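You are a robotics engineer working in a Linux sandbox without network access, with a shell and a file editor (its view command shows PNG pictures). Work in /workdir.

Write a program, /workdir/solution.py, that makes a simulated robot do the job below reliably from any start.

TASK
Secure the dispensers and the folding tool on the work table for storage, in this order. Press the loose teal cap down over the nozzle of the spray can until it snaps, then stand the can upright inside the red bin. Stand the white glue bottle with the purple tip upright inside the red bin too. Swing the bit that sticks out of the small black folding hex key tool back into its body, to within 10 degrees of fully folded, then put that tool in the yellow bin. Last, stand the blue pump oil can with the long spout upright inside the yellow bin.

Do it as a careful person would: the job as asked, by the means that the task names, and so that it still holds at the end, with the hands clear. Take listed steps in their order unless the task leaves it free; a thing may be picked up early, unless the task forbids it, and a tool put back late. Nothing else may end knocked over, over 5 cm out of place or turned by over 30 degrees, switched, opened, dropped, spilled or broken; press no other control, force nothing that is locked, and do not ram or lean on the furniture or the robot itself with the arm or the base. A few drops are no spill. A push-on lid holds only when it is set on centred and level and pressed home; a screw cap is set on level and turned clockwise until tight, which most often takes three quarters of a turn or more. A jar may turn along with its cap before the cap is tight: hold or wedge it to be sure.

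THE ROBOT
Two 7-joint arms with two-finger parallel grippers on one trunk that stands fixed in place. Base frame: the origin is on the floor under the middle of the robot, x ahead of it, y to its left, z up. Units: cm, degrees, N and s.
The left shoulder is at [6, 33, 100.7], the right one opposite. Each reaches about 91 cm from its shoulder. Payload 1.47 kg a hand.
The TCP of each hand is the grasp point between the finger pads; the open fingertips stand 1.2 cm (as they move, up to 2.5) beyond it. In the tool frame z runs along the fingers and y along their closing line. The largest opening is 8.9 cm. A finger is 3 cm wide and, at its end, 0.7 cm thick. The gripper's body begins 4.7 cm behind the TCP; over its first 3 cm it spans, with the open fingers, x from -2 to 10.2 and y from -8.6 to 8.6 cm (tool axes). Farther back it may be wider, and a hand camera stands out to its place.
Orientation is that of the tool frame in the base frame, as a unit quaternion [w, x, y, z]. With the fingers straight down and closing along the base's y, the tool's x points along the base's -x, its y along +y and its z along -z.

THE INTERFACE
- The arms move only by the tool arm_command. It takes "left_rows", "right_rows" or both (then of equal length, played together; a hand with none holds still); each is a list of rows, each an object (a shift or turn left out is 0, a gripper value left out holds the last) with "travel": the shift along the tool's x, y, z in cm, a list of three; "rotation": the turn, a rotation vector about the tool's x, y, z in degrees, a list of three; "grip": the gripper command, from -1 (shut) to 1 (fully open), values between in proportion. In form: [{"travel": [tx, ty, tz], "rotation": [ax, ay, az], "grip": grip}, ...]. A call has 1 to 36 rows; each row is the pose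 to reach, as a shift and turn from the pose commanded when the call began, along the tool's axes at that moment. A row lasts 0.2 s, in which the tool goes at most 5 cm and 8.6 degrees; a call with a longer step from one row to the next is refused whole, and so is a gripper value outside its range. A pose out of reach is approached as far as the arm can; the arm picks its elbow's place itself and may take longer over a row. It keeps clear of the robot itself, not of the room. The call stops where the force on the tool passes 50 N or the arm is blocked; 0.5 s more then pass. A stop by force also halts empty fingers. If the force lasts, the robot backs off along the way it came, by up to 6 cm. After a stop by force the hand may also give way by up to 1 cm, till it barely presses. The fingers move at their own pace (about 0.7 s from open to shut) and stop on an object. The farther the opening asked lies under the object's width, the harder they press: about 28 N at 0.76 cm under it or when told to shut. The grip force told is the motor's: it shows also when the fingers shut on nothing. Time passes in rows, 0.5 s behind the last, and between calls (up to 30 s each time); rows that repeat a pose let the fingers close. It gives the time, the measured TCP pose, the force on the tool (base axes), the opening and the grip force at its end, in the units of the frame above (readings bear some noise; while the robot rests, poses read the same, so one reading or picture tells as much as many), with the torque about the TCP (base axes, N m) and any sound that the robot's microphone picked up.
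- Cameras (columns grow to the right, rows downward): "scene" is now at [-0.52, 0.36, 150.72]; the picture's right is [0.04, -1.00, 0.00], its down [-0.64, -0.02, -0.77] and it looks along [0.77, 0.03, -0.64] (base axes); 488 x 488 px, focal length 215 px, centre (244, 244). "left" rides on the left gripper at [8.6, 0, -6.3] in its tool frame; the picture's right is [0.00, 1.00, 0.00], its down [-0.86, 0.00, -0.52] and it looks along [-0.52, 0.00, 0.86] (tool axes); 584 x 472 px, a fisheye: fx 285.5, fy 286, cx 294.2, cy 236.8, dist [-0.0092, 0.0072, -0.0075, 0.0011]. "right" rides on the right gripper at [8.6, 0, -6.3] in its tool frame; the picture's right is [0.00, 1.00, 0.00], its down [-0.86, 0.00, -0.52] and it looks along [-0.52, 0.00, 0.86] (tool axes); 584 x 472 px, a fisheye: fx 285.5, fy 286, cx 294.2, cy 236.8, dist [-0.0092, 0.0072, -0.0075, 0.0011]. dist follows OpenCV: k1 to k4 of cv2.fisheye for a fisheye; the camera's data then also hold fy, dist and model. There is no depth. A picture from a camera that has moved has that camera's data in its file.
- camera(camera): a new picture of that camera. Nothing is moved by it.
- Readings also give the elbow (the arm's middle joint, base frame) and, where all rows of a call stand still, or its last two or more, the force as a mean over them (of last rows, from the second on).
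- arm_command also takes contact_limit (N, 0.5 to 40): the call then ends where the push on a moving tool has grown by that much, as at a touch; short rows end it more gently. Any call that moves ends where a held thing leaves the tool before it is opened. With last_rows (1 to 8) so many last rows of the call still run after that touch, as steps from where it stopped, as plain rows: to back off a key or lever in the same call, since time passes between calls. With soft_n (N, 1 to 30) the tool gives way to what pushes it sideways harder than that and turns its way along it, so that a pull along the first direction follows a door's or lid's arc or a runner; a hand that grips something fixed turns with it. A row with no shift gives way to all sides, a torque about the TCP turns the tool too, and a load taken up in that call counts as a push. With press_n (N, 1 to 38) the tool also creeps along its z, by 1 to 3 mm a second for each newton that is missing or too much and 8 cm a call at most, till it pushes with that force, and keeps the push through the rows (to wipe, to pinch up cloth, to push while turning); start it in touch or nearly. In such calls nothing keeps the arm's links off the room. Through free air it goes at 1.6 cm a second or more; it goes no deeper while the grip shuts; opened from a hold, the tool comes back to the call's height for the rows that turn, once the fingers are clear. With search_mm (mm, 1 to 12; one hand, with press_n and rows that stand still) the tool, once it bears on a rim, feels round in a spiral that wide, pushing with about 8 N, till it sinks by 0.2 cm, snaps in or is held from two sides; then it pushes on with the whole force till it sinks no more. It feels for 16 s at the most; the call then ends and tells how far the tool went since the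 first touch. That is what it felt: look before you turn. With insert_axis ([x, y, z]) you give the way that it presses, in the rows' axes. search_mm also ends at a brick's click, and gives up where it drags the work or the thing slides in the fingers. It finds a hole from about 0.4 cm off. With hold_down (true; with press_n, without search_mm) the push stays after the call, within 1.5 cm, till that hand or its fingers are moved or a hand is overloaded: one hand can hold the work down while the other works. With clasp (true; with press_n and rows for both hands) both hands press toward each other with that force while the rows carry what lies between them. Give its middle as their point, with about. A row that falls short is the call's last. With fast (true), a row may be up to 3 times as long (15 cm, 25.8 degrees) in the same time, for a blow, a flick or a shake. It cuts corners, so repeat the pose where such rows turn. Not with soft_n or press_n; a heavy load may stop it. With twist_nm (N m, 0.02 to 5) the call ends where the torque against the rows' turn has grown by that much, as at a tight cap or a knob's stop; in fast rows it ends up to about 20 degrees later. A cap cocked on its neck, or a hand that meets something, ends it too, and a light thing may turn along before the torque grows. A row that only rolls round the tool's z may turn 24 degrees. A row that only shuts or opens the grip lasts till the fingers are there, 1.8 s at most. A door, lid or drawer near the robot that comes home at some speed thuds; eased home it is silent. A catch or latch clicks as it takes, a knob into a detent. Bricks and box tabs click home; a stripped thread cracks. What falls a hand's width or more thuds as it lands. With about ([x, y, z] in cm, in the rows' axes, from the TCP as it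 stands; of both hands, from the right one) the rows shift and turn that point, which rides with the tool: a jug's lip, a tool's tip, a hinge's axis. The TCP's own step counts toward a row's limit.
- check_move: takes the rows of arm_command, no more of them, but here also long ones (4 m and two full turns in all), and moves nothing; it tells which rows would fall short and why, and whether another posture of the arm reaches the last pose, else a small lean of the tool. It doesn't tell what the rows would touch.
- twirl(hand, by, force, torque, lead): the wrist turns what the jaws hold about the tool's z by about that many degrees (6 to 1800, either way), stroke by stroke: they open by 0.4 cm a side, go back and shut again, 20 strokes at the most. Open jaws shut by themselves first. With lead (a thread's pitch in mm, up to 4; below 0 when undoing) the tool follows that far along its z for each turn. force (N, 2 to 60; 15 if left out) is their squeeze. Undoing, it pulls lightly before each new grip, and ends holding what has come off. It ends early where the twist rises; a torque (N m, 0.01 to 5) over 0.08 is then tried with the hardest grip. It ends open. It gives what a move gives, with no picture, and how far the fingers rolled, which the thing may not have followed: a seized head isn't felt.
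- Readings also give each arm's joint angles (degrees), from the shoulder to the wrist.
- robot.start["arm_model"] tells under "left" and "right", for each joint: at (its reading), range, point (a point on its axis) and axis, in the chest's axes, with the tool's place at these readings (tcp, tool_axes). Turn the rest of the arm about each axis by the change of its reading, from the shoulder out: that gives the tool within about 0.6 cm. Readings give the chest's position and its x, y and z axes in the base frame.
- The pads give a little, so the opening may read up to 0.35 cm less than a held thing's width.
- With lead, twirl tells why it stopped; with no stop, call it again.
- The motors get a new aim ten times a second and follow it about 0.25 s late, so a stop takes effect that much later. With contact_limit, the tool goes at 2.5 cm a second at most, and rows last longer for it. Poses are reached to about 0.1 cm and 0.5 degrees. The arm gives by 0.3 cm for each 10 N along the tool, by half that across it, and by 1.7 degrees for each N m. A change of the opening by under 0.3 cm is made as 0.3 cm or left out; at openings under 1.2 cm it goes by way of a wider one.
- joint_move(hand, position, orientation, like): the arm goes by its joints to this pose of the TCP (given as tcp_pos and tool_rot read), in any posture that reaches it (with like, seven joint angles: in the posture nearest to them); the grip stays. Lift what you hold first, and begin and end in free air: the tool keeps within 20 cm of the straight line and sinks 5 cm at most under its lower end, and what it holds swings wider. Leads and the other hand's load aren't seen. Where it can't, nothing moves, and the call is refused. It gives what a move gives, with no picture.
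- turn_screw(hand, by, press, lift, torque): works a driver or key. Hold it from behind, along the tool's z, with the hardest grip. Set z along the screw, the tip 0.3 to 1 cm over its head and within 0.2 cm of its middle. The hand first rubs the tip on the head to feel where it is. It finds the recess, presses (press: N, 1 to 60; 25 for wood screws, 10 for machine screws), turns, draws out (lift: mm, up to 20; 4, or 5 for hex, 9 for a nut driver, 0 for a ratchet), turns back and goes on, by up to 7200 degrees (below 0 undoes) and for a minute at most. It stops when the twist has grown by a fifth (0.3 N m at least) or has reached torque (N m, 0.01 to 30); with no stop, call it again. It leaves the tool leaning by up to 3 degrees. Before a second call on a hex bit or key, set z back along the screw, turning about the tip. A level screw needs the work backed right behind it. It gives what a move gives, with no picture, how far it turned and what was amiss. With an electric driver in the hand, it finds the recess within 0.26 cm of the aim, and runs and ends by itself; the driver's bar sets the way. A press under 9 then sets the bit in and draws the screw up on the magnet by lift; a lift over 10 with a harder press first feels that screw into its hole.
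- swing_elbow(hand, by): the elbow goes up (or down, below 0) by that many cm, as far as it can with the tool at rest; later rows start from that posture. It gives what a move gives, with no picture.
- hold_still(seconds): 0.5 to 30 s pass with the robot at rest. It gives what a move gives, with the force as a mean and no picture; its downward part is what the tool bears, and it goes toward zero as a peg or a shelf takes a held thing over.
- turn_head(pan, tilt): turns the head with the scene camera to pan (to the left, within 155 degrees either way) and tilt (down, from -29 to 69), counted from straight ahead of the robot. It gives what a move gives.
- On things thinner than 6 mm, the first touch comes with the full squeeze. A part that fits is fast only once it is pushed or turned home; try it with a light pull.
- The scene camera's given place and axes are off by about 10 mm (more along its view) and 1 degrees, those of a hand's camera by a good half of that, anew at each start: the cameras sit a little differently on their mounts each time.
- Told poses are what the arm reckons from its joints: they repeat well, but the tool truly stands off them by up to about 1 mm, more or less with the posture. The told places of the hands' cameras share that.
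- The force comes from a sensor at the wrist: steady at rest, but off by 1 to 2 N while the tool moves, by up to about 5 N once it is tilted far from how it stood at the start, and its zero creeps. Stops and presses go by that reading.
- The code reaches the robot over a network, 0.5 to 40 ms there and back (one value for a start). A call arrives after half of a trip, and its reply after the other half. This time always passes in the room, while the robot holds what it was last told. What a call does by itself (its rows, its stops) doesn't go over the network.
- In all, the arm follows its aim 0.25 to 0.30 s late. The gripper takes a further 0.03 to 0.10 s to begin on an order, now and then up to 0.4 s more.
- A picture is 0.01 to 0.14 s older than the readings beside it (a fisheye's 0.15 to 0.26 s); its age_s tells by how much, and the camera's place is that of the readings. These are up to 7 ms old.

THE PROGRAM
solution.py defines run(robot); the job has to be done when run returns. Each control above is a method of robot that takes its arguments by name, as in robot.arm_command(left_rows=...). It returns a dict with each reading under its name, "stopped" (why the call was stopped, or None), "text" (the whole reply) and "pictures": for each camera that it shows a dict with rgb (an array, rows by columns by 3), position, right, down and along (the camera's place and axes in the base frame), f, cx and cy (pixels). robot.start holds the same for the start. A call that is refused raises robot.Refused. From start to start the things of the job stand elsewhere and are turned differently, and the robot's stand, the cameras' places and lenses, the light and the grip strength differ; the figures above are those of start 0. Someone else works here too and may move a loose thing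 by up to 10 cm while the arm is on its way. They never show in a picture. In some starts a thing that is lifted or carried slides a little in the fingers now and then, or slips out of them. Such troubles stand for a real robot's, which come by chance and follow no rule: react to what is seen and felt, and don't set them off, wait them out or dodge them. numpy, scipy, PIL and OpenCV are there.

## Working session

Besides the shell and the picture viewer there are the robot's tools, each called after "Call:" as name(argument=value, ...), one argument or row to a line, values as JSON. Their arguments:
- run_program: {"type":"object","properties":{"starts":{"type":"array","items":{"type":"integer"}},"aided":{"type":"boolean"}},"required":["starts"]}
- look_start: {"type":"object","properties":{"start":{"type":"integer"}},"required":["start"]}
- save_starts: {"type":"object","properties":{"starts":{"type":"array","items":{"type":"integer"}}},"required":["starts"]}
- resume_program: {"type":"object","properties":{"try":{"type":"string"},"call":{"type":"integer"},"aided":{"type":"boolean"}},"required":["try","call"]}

Start 0 reads:
time_s: 0.0
left_tcp_pos: [35.3, 17.03, 111.18]
left_tool_rot: [0.0, -0.001, 1.0, 0.002]
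left_ft_force: [0.0, 0.0, 0.0]
left_ft_torque: [0.0, 0.0, 0.0]
left_grip_width: 8.89
left_grip_force: 0.0
left_joint angles: [54.8, -29.1, -18.8, 118.6, -9.1, 89.3, -141.5]
left_elbow: [1.69, 42.1, 128.7]
right_tcp_pos: [38.23, -8.51, 108.31]
right_tool_rot: [0.0, 0.0, 1.0, 0.0]
right_ft_force: [0.0, 0.0, 0.0]
right_ft_torque: [0.0, 0.0, 0.0]
right_grip_width: 8.89
right_grip_force: 0.1
right_joint angles: [43.2, -14.3, -5.1, 112.7, -1.3, 81.5, -141.6]
right_elbow: [4.72, -34.8, 130.41]
chest position: [0.01, -0.0, 100.7]
chest axes: [[1.0, 0.0, 0.0], [0.0, 1.0, 0.0], [0.0, 0.0, 1.0]]
head pan, tilt: [2.1, 39.6]
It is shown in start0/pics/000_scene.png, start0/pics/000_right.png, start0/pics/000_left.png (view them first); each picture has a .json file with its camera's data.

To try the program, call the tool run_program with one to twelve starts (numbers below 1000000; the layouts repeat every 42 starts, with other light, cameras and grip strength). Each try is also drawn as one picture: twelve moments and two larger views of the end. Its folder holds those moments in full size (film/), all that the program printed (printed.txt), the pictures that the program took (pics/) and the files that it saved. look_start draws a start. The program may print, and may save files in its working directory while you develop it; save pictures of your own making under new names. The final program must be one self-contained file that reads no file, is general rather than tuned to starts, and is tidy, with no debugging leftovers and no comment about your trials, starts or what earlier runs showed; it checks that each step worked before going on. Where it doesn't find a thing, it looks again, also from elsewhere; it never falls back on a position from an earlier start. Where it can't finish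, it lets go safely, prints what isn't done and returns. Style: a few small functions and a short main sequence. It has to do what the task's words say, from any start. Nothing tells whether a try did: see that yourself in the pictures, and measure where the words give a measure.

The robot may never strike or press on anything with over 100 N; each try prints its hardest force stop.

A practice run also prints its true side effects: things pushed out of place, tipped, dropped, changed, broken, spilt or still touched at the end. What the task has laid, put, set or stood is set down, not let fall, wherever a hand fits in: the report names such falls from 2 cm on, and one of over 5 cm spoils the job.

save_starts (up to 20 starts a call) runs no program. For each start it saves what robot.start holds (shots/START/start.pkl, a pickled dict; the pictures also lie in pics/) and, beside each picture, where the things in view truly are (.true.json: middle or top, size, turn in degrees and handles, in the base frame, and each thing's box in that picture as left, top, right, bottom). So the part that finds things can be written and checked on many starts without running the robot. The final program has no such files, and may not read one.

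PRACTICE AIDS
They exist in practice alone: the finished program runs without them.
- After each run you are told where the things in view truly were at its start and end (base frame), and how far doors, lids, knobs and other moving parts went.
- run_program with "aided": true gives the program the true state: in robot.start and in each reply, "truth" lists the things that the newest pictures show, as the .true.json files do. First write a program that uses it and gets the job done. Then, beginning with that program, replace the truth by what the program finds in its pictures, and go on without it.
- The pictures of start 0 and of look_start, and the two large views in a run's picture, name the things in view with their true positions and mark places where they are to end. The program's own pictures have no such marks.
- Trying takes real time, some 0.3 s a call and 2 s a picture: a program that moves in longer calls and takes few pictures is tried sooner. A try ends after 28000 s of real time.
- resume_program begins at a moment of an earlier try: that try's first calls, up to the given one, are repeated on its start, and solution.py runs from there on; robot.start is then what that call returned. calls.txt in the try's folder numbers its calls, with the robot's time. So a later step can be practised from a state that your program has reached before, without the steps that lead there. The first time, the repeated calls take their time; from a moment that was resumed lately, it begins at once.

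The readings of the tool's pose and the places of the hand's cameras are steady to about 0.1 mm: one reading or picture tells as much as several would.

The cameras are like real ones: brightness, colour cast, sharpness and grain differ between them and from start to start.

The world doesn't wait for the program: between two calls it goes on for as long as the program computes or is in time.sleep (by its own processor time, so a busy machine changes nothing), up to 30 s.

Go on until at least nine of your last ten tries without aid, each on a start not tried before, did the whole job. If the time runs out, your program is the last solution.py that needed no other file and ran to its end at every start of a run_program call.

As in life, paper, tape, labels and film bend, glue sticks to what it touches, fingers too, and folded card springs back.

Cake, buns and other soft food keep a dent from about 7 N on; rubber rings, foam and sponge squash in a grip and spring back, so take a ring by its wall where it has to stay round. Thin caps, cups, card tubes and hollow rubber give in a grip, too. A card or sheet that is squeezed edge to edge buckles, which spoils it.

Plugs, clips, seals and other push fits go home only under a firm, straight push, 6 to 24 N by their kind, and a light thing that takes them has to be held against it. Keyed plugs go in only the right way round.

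```bash
cd /workdir; ls -laR . | head -50; cat start0/pics/*.json; nproc; free -g; python3 -c "import cv2, scipy, numpy; print(cv2.__version__, scipy.__version__, numpy.__version__)"; pip list 2>/dev/null
```

```text
.:
total 16
drwxr-xr-x  4 agent agent 4096 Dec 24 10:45 .
drwxr-xr-x 22 root  root  4096 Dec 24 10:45 ..
drwxr-xr-x  2 agent agent 4096 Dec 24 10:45 pics
drwxr-xr-x  3 agent agent 4096 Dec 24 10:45 start0

./pics:
total 8
drwxr-xr-x 2 agent agent 4096 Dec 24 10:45 .
drwxr-xr-x 4 agent agent 4096 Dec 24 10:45 ..

./start0:
total 12
drwxr-xr-x 3 agent agent 4096 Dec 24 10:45 .
drwxr-xr-x 4 agent agent 4096 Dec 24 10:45 ..
drwxr-xr-x 2 agent agent 4096 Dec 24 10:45 pics

./start0/pics:
total 1100
drwxr-xr-x 2 agent agent   4096 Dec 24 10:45 .
drwxr-xr-x 3 agent agent   4096 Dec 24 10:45 ..
-rw-r--r-- 1 agent agent    271 Jan  1  1970 000_left.json
-rw-r--r-- 1 agent agent 374008 Jan  1  1970 000_left.png
-rw-r--r-- 1 agent agent    269 Jan  1  1970 000_right.json
-rw-r--r-- 1 agent agent 381229 Jan  1  1970 000_right.png
-rw-r--r-- 1 agent agent    194 Jan  1  1970 000_scene.json
-rw-r--r-- 1 agent agent 340775 Jan  1  1970 000_scene.png
{"position": [26.67, 17.05, 117.54], "right": [-0.0008, 1.0, 0.0021], "down": [0.8557, -0.0003, 0.5174], "along": [0.5174, 0.0022, -0.8557], "f": 285.5, "cx": 294.2, "cy": 236.8, "fy": 286.0, "dist": [-0.0092, 0.0072, -0.0075, 0.0011], "model": "fisheye", "age_s": 0.172}{"position": [29.47, -8.53, 114.66], "right": [0.0012, 1.0, -0.001], "down": [0.8554, -0.0005, 0.518], "along": [0.518, -0.0014, -0.8554], "f": 285.5, "cx": 294.2, "cy": 236.8, "fy": 286.0, "dist": [-0.0092, 0.0072, -0.0075, 0.0011], "model": "fisheye", "age_s": 0.221}{"position": [-0.52, 0.36, 150.72], "right": [0.0369, -0.9993, 0.0], "down": [-0.6375, -0.0235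, -0.7701], "along": [0.7695, 0.0284, -0.638], "f": 214.7, "cx": 244.0, "cy": 244.0, "age_s": 0.047}2
               total        used        free      shared  buff/cache   available
Mem:               3           0           3           0           0           3
Swap:              0           0           0
4.12.0 1.16.1 2.3.5
```

View /workdir/start0/pics/000_scene.png

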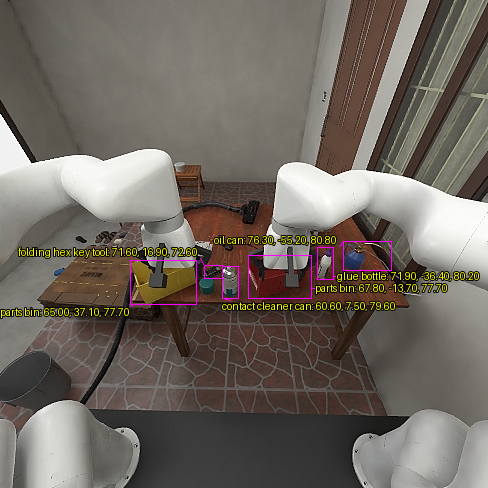

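View /workdir/start0/pics/000_right.png

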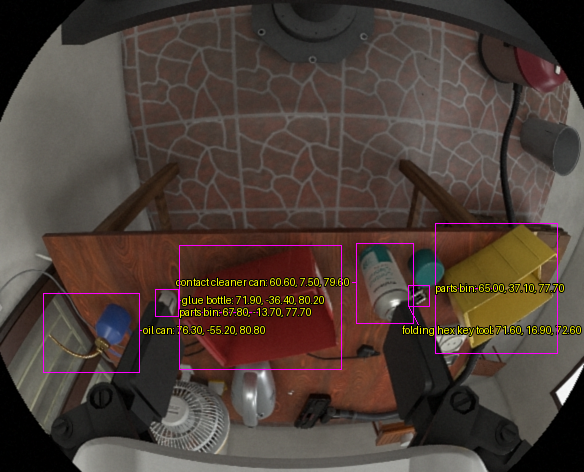

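View /workdir/start0/pics/000_left.png

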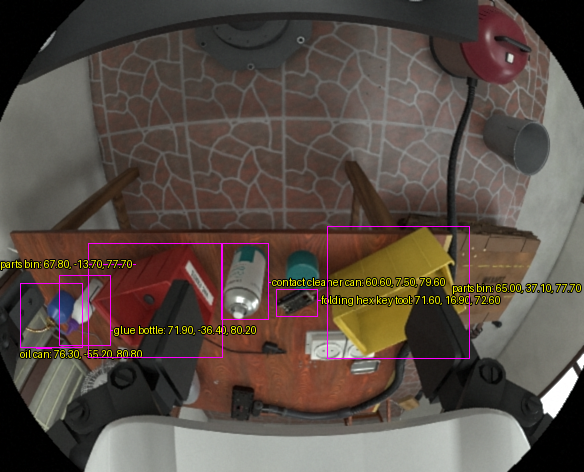

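Call:
save_starts(
  starts=[0,1,2,3,4,5,6,7,8,9,10,11,12,13,14,15,16,17,18,19],
)

```text
shots/0: start.pkl, pics/000_scene.true.json, pics/000_right.true.json, pics/000_left.true.json
shots/1: start.pkl, pics/000_scene.true.json, pics/000_right.true.json, pics/000_left.true.json
shots/2: start.pkl, pics/000_scene.true.json, pics/000_right.true.json, pics/000_left.true.json
shots/3: start.pkl, pics/000_scene.true.json, pics/000_right.true.json, pics/000_left.true.json
shots/4: start.pkl, pics/000_scene.true.json, pics/000_right.true.json, pics/000_left.true.json
shots/5: start.pkl, pics/000_scene.true.json, pics/000_right.true.json, pics/000_left.true.json
shots/6: start.pkl, pics/000_scene.true.json, pics/000_right.true.json, pics/000_left.true.json
shots/7: start.pkl, pics/000_scene.true.json, pics/000_right.true.json, pics/000_left.true.json
shots/8: start.pkl, pics/000_scene.true.json, pics/000_right.true.json, pics/000_left.true.json
shots/9: start.pkl, pics/000_scene.true.json, pics/000_right.true.json, pics/000_left.true.json
shots/10: start.pkl, pics/000_scene.true.json, pics/000_right.true.json, pics/000_left.true.json
shots/11: start.pkl, pics/000_scene.true.json, pics/000_right.true.json, pics/000_left.true.json
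shots/12: start.pkl, pics/000_scene.true.json, pics/000_right.true.json, pics/000_left.true.json
shots/13: start.pkl, pics/000_scene.true.json, pics/000_right.true.json, pics/000_left.true.json
shots/14: start.pkl, pics/000_scene.true.json, pics/000_right.true.json, pics/000_left.true.json
shots/15: start.pkl, pics/000_scene.true.json, pics/000_right.true.json, pics/000_left.true.json
shots/16: start.pkl, pics/000_scene.true.json, pics/000_right.true.json, pics/000_left.true.json
shots/17: start.pkl, pics/000_scene.true.json, pics/000_right.true.json, pics/000_left.true.json
shots/18: start.pkl, pics/000_scene.true.json, pics/000_right.true.json, pics/000_left.true.json
shots/19: start.pkl, pics/000_scene.true.json, pics/000_right.true.json, pics/000_left.true.json
```

Call:
look_start(
  start=1,
)

```text
time_s: 0.0
left_tcp_pos: [41.23, 21.08, 106.32]
left_tool_rot: [0.0, -0.001, 1.0, 0.0]
left_ft_force: [0.0, 0.0, 0.0]
left_ft_torque: [0.0, 0.0, 0.0]
left_grip_width: 8.89
left_grip_force: 0.1
left_joint angles: [78.4, -33.0, -45.2, 120.8, -22.9, 84.3, -139.4]
left_elbow: [7.0, 46.4, 127.29]
right_tcp_pos: [36.55, -14.18, 107.74]
right_tool_rot: [0.0, 0.0, 1.0, 0.0]
right_ft_force: [0.0, 0.0, 0.0]
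right_ft_torque: [0.0, 0.0, 0.0]
right_grip_width: 8.89
right_grip_force: 0.1
right_joint angles: [56.2, -24.9, -19.3, 121.4, -8.1, 82.4, -140.4]
right_elbow: [3.11, -40.49, 129.4]
chest position: [-0.01, -0.0, 100.71]
chest axes: [[1.0, 0.0004, 0.0], [-0.0004, 1.0, 0.0], [0.0, 0.0, 1.0]]
head pan, tilt: [2.3, 56.4]
pictures: runs/002_start1/pics/000_scene.png, runs/002_start1/pics/000_right.png, runs/002_start1/pics/000_left.png
```

Call:
save_starts(
  starts=[20,21,22,23,24,25,26,27,28,29,30,31],
)

```text
shots/20: start.pkl, pics/000_scene.true.json, pics/000_right.true.json, pics/000_left.true.json
shots/21: start.pkl, pics/000_scene.true.json, pics/000_right.true.json, pics/000_left.true.json
shots/22: start.pkl, pics/000_scene.true.json, pics/000_right.true.json, pics/000_left.true.json
shots/23: start.pkl, pics/000_scene.true.json, pics/000_right.true.json, pics/000_left.true.json
shots/24: start.pkl, pics/000_scene.true.json, pics/000_right.true.json, pics/000_left.true.json
shots/25: start.pkl, pics/000_scene.true.json, pics/000_right.true.json, pics/000_left.true.json
shots/26: start.pkl, pics/000_scene.true.json, pics/000_right.true.json, pics/000_left.true.json
shots/27: start.pkl, pics/000_scene.true.json, pics/000_right.true.json, pics/000_left.true.json
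shots/28: start.pkl, pics/000_scene.true.json, pics/000_right.true.json, pics/000_left.true.json
shots/29: start.pkl, pics/000_scene.true.json, pics/000_right.true.json, pics/000_left.true.json
shots/30: start.pkl, pics/000_scene.true.json, pics/000_right.true.json, pics/000_left.true.json
shots/31: start.pkl, pics/000_scene.true.json, pics/000_right.true.json, pics/000_left.true.json
```

```bash
cd /workdir; ls -R shots/0; for f in shots/0/pics/*.true.json; do echo $f; cat $f; echo; done; python3 -c "
import pickle
d=pickle.load(open('shots/0/start.pkl','rb'))
for k,v in d.items():
    if k=='pictures':
        for c,p in v.items(): print(c,{a:(b.shape if hasattr(b,'shape') and a=='rgb' else b) for a,b in p.items()})
    else: print(k,repr(v))
"
```

```text
shots/0:
pics
start.pkl

shots/0/pics:
000_left.json
000_left.png
000_left.true.json
000_right.json
000_right.png
000_right.true.json
000_scene.json
000_scene.png
000_scene.true.json
shots/0/pics/000_left.true.json
{"time_s": 0.0, "things": [{"name": "contact cleaner can", "centre": [60.6, 7.5, 79.6], "size": [6.6, 6.6, 16.2], "yaw": -45.0, "tilt": 0, "foot_top_z": [71.5, 87.6], "box": [221, 243, 268, 319]}, {"name": "glue bottle", "centre": [71.9, -36.4, 80.2], "size": [6.6, 4.2, 17.5], "yaw": -20.0, "tilt": 0, "foot_top_z": [71.5, 89.0], "box": [59, 275, 110, 345]}, {"name": "folding hex key tool", "centre": [71.6, 16.9, 72.6], "size": [4.1, 8.2, 2.2], "yaw": 35.0, "tilt": 1, "foot_top_z": [71.4, 73.8], "box": [276, 289, 317, 316]}, {"name": "parts bin", "centre": [65.0, 37.1, 77.7], "size": [15.0, 23.5, 12.5], "yaw": -147.0, "tilt": 0, "foot_top_z": [71.5, 84.0], "handles": [[58.7, 46.7, 78.0]], "box": [327, 226, 469, 358]}, {"name": "oil can", "centre": [76.3, -55.2, 80.8], "size": [18.6, 7.8, 18.6], "yaw": 32.0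, "tilt": 0, "foot_top_z": [71.5, 90.1], "handles": [[84.0, -50.4, 77.5]], "box": [20, 283, 82, 347]}, {"name": "parts bin", "centre": [67.8, -13.7, 77.7], "size": [15.0, 23.5, 12.5], "yaw": -161.0, "tilt": 0, "foot_top_z": [71.5, 84.0], "handles": [[64.1, -2.9, 78.0]], "box": [88, 243, 222, 357]}]}
shots/0/pics/000_right.true.json
{"time_s": 0.0, "things": [{"name": "contact cleaner can", "centre": [60.6, 7.5, 79.6], "size": [6.6, 6.6, 16.2], "yaw": -45.0, "tilt": 0, "foot_top_z": [71.5, 87.6], "box": [356, 243, 413, 323]}, {"name": "glue bottle", "centre": [71.9, -36.4, 80.2], "size": [6.6, 4.2, 17.5], "yaw": -20.0, "tilt": 0, "foot_top_z": [71.5, 89.0], "box": [155, 289, 178, 316]}, {"name": "folding hex key tool", "centre": [71.6, 16.9, 72.6], "size": [4.1, 8.2, 2.2], "yaw": 35.0, "tilt": 1, "foot_top_z": [71.4, 73.8], "box": [408, 285, 429, 306]}, {"name": "parts bin", "centre": [65.0, 37.1, 77.7], "size": [15.0, 23.5, 12.5], "yaw": -147.0, "tilt": 0, "foot_top_z": [71.5, 84.0], "handles": [[58.7, 46.7, 78.0]], "box": [435, 223, 557, 353]}, {"name": "oil can", "centre": [76.3, -55.2, 80.8], "size": [18.6, 7.8, 18.6], "yaw": 32.0, "tilt": 0, "foot_top_z": [71.5, 90.1], "handles": [[84.0, -50.4, 77.5]], "box": [43, 293, 139, 372]}, {"name": "parts bin", "centre": [67.8, -13.7, 77.7], "size": [15.0, 23.5, 12.5], "yaw": -161.0, "tilt": 0, "foot_top_z": [71.5, 84.0], "handles": [[64.1, -2.9, 78.0]], "box": [179, 245, 341, 369]}]}
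shots/0/pics/000_scene.true.json
{"time_s": 0.0, "things": [{"name": "contact cleaner can", "centre": [60.6, 7.5, 79.6], "size": [6.6, 6.6, 16.2], "yaw": -45.0, "tilt": 0, "foot_top_z": [71.5, 87.6], "box": [222, 266, 238, 298]}, {"name": "glue bottle", "centre": [71.9, -36.4, 80.2], "size": [6.6, 4.2, 17.5], "yaw": -20.0, "tilt": 0, "foot_top_z": [71.5, 89.0], "box": [317, 247, 333, 279]}, {"name": "folding hex key tool", "centre": [71.6, 16.9, 72.6], "size": [4.1, 8.2, 2.2], "yaw": 35.0, "tilt": 1, "foot_top_z": [71.4, 73.8], "box": [204, 265, 222, 278]}, {"name": "parts bin", "centre": [65.0, 37.1, 77.7], "size": [15.0, 23.5, 12.5], "yaw": -147.0, "tilt": 0, "foot_top_z": [71.5, 84.0], "handles": [[58.7, 46.7, 78.0]], "box": [130, 260, 196, 304]}, {"name": "oil can", "centre": [76.3, -55.2, 80.8], "size": [18.6, 7.8, 18.6], "yaw": 32.0, "tilt": 0, "foot_top_z": [71.5, 90.1], "handles": [[84.0, -50.4, 77.5]], "box": [343, 241, 391, 270]}, {"name": "parts bin", "centre": [67.8, -13.7, 77.7], "size": [15.0, 23.5, 12.5], "yaw": -161.0, "tilt": 0, "foot_top_z": [71.5, 84.0], "handles": [[64.1, -2.9, 78.0]], "box": [248, 255, 311, 298]}]}
stopped None
text 'time_s: 0.0\nleft_tcp_pos: [35.3, 17.03, 111.18]\nleft_tool_rot: [0.0, -0.001, 1.0, 0.002]\nleft_ft_force: [0.0, 0.0, 0.0]\nleft_ft_torque: [0.0, 0.0, 0.0]\nleft_grip_width: 8.89\nleft_grip_force: 0.0\nleft_joint angles: [54.8, -29.1, -18.8, 118.6, -9.1, 89.3, -141.5]\nleft_elbow: [1.69, 42.1, 128.7]\nright_tcp_pos: [38.23, -8.51, 108.31]\nright_tool_rot: [0.0, 0.0, 1.0, 0.0]\nright_ft_force: [0.0, 0.0, 0.0]\nright_ft_torque: [0.0, 0.0, 0.0]\nright_grip_width: 8.89\nright_grip_force: 0.1\nright_joint angles: [43.2, -14.3, -5.1, 112.7, -1.3, 81.5, -141.6]\nright_elbow: [4.72, -34.8, 130.41]\nchest position: [0.01, -0.0, 100.7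]\nchest axes: [[1.0, 0.0, 0.0], [0.0, 1.0, 0.0], [0.0, 0.0, 1.0]]\nhead pan, tilt: [2.1, 39.6]'
time_s 0.0
left_tcp_pos [35.3, 17.03, 111.18]
left_tool_rot [0.0, -0.001, 1.0, 0.002]
left_ft_force [0.0, 0.0, 0.0]
left_ft_torque [0.0, 0.0, 0.0]
left_grip_width 8.89
left_grip_force 0.0
left_joint angles [54.8, -29.1, -18.8, 118.6, -9.1, 89.3, -141.5]
left_elbow [1.69, 42.1, 128.7]
right_tcp_pos [38.23, -8.51, 108.31]
right_tool_rot [0.0, 0.0, 1.0, 0.0]
right_ft_force [0.0, 0.0, 0.0]
right_ft_torque [0.0, 0.0, 0.0]
right_grip_width 8.89
right_grip_force 0.1
right_joint angles [43.2, -14.3, -5.1, 112.7, -1.3, 81.5, -141.6]
right_elbow [4.72, -34.8, 130.41]
chest position [0.01, -0.0, 100.7]
chest axes [[1.0, 0.0, 0.0], [0.0, 1.0, 0.0], [0.0, 0.0, 1.0]]
head pan, tilt [2.1, 39.6]
scene {'position': array([ -0.52,   0.36, 150.72]), 'right': array([ 0.0369, -0.9993,  0.    ]), 'down': array([-0.6375, -0.0235, -0.7701]), 'along': array([ 0.7695,  0.0284, -0.638 ]), 'f': 214.7, 'cx': 244.0, 'cy': 244.0, 'age_s': 0.047, 'rgb': (488, 488, 3)}
right {'position': array([ 29.47,  -8.53, 114.66]), 'right': array([ 0.0012,  1.    , -0.001 ]), 'down': array([ 8.554e-01, -5.000e-04,  5.180e-01]), 'along': array([ 0.518 , -0.0014, -0.8554]), 'f': 285.5, 'cx': 294.2, 'cy': 236.8, 'fy': 286.0, 'dist': array([-0.0092,  0.0072, -0.0075,  0.0011]), 'model': 'fisheye', 'age_s': 0.221, 'rgb': (472, 584, 3)}
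left {'position': array([ 26.67,  17.05, 117.54]), 'right': array([-8.0e-04,  1.0e+00,  2.1e-03]), 'down': array([ 8.557e-01, -3.000e-04,  5.174e-01]), 'along': array([ 0.5174,  0.0022, -0.8557]), 'f': 285.5, 'cx': 294.2, 'cy': 236.8, 'fy': 286.0, 'dist': array([-0.0092,  0.0072, -0.0075,  0.0011]), 'model': 'fisheye', 'age_s': 0.172, 'rgb': (472, 584, 3)}
arm_model {'left': {'at': [54.8, -29.08, -18.78, 118.57, -9.11, 89.34, -141.52], 'range': [[-175.0, 175.0], [-116.0, 118.0], [-175.0, 175.0], [-3.0, 181.0], [-175.0, 175.0], [-95.0, 178.0], [-175.0, 175.0]], 'point': [[6.0, 33.0, 0.0], [6.0, 33.0, 0.0], [-2.21, 44.64, 25.61], [1.68, 42.06, 28.02], [29.36, 21.68, 35.2], [29.36, 21.68, 35.2], [35.31, 16.99, 25.48]], 'axis': [[0.0, 0.0, -1.0], [0.8172, 0.5764, 0.0], [0.2801, -0.3972, -0.874], [0.6115, 0.7756, -0.1565], [-0.7838, 0.6208, 0.0139], [0.6209, 0.7839, 0.0019], [0.0006, -0.0029, 1.0]], 'slides': [False, False, False, False, False, False, False], 'tcp': [35.3, 17.03, 10.5], 'tool_axes': [[-1.0, -0.0017, 0.0006], [-0.0017, 1.0, 0.0029], [-0.0006, 0.0029, -1.0]]}, 'right': {'at': [43.19, -14.33, -5.13, 112.75, -1.28, 81.52, -141.59], 'range': [[-175.0, 175.0], [-116.0, 118.0], [-175.0, 175.0], [-3.0, 181.0], [-175.0, 175.0], [-95.0, 178.0], [-175.0, 175.0]], 'point': [[6.0, -33.0, 0.0], [6.0, -33.0, 0.0], [0.71, -37.96, 28.39], [4.73, -34.84, 29.68], [32.28, -13.22, 32.3], [32.28, -13.22, 32.3], [38.24, -8.5, 22.6]], 'axis': [[0.0, 0.0, 1.0], [-0.6844, 0.7291, 0.0], [-0.1804, -0.1694, 0.9689], [-0.6184, 0.7855, 0.0221], [0.7751, 0.6144, -0.1474], [-0.6212, 0.7837, 0.0], [0.0, 0.0, -1.0]], 'slides': [False, False, False, False, False, False, False], 'tcp': [38.24, -8.5, 7.62], 'tool_axes': [[-1.0, 0.0002, 0.0], [0.0002, 1.0, 0.0], [0.0, 0.0, -1.0]]}}
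```

```bash
cd /workdir; mkdir -p dev; cat > dev/summ.py <<'E'
import json,glob,pickle
for s in range(32):
    T={}
    bins=[]
    for c in ['left','right','scene']:
        for t in json.load(open(f'shots/{s}/pics/000_{c}.true.json'))['things']:
            k=t['name']+(str(t['centre']) if t['name']=='parts bin' else '')
            T[k]=t
    d=pickle.load(open(f'shots/{s}/start.pkl','rb'))
    print('---',s,d['left_tcp_pos'],d['right_tcp_pos'],d['head pan, tilt'],d['chest position'], d['pictures']['scene']['f'])
    for k,t in sorted(T.items()): print('   ',t['name'][:12],t['centre'],t['size'],t['yaw'],t['tilt'],t['foot_top_z'],t.get('handles',''))
E
python3 dev/summ.py
```

```text
--- 0 [35.3, 17.03, 111.18] [38.23, -8.51, 108.31] [2.1, 39.6] [0.01, -0.0, 100.7] 214.7
    contact clea [60.6, 7.5, 79.6] [6.6, 6.6, 16.2] -45.0 0 [71.5, 87.6] 
    folding hex  [71.6, 16.9, 72.6] [4.1, 8.2, 2.2] 35.0 1 [71.4, 73.8] 
    glue bottle [71.9, -36.4, 80.2] [6.6, 4.2, 17.5] -20.0 0 [71.5, 89.0] 
    oil can [76.3, -55.2, 80.8] [18.6, 7.8, 18.6] 32.0 0 [71.5, 90.1] [[84.0, -50.4, 77.5]]
    parts bin [65.0, 37.1, 77.7] [15.0, 23.5, 12.5] -147.0 0 [71.5, 84.0] [[58.7, 46.7, 78.0]]
    parts bin [67.8, -13.7, 77.7] [15.0, 23.5, 12.5] -161.0 0 [71.5, 84.0] [[64.1, -2.9, 78.0]]Traceback (most recent call last):
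  File "/workdir/dev/summ.py", line 7, in <module>
    k=t['name']+(str(t['centre']) if t['name']=='parts bin' else '')
                     ~^^^^^^^^^^
KeyError: 'centre'
```

```bash
cd /workdir; cat > dev/mont.py <<'E'
import sys,cv2,numpy as np
def mont(ims,cols,out,scale=1):
    h=max(i.shape[0] for i in ims);w=max(i.shape[1] for i in ims)
    rows=(len(ims)+cols-1)//cols
    M=np.zeros((rows*h,cols*w,3),np.uint8)
    for k,i in enumerate(ims):
        M[k//cols*h:k//cols*h+i.shape[0],k%cols*w:k%cols*w+i.shape[1]]=i
    if scale!=1: M=cv2.resize(M,None,fx=scale,fy=scale,interpolation=cv2.INTER_CUBIC if scale>1 else cv2.INTER_AREA)
    cv2.imwrite(out,M)
if __name__=='__main__':
    out=sys.argv[1];cols=int(sys.argv[2]);sc=float(sys.argv[3])
    mont([cv2.imread(f) for f in sys.argv[4:]],cols,out,sc)
E
python3 - <<'E'
import sys;sys.path.insert(0,'dev')
from mont import *
ims=[]
for s in range(12):
    i=cv2.imread(f'shots/{s}/pics/000_left.png')[170:430].copy()
    cv2.putText(i,str(s),(10,30),0,1,(0,255,255),2)
    ims.append(i)
mont(ims,3,'dev/m.png')
E
```

```text
(no output)
```

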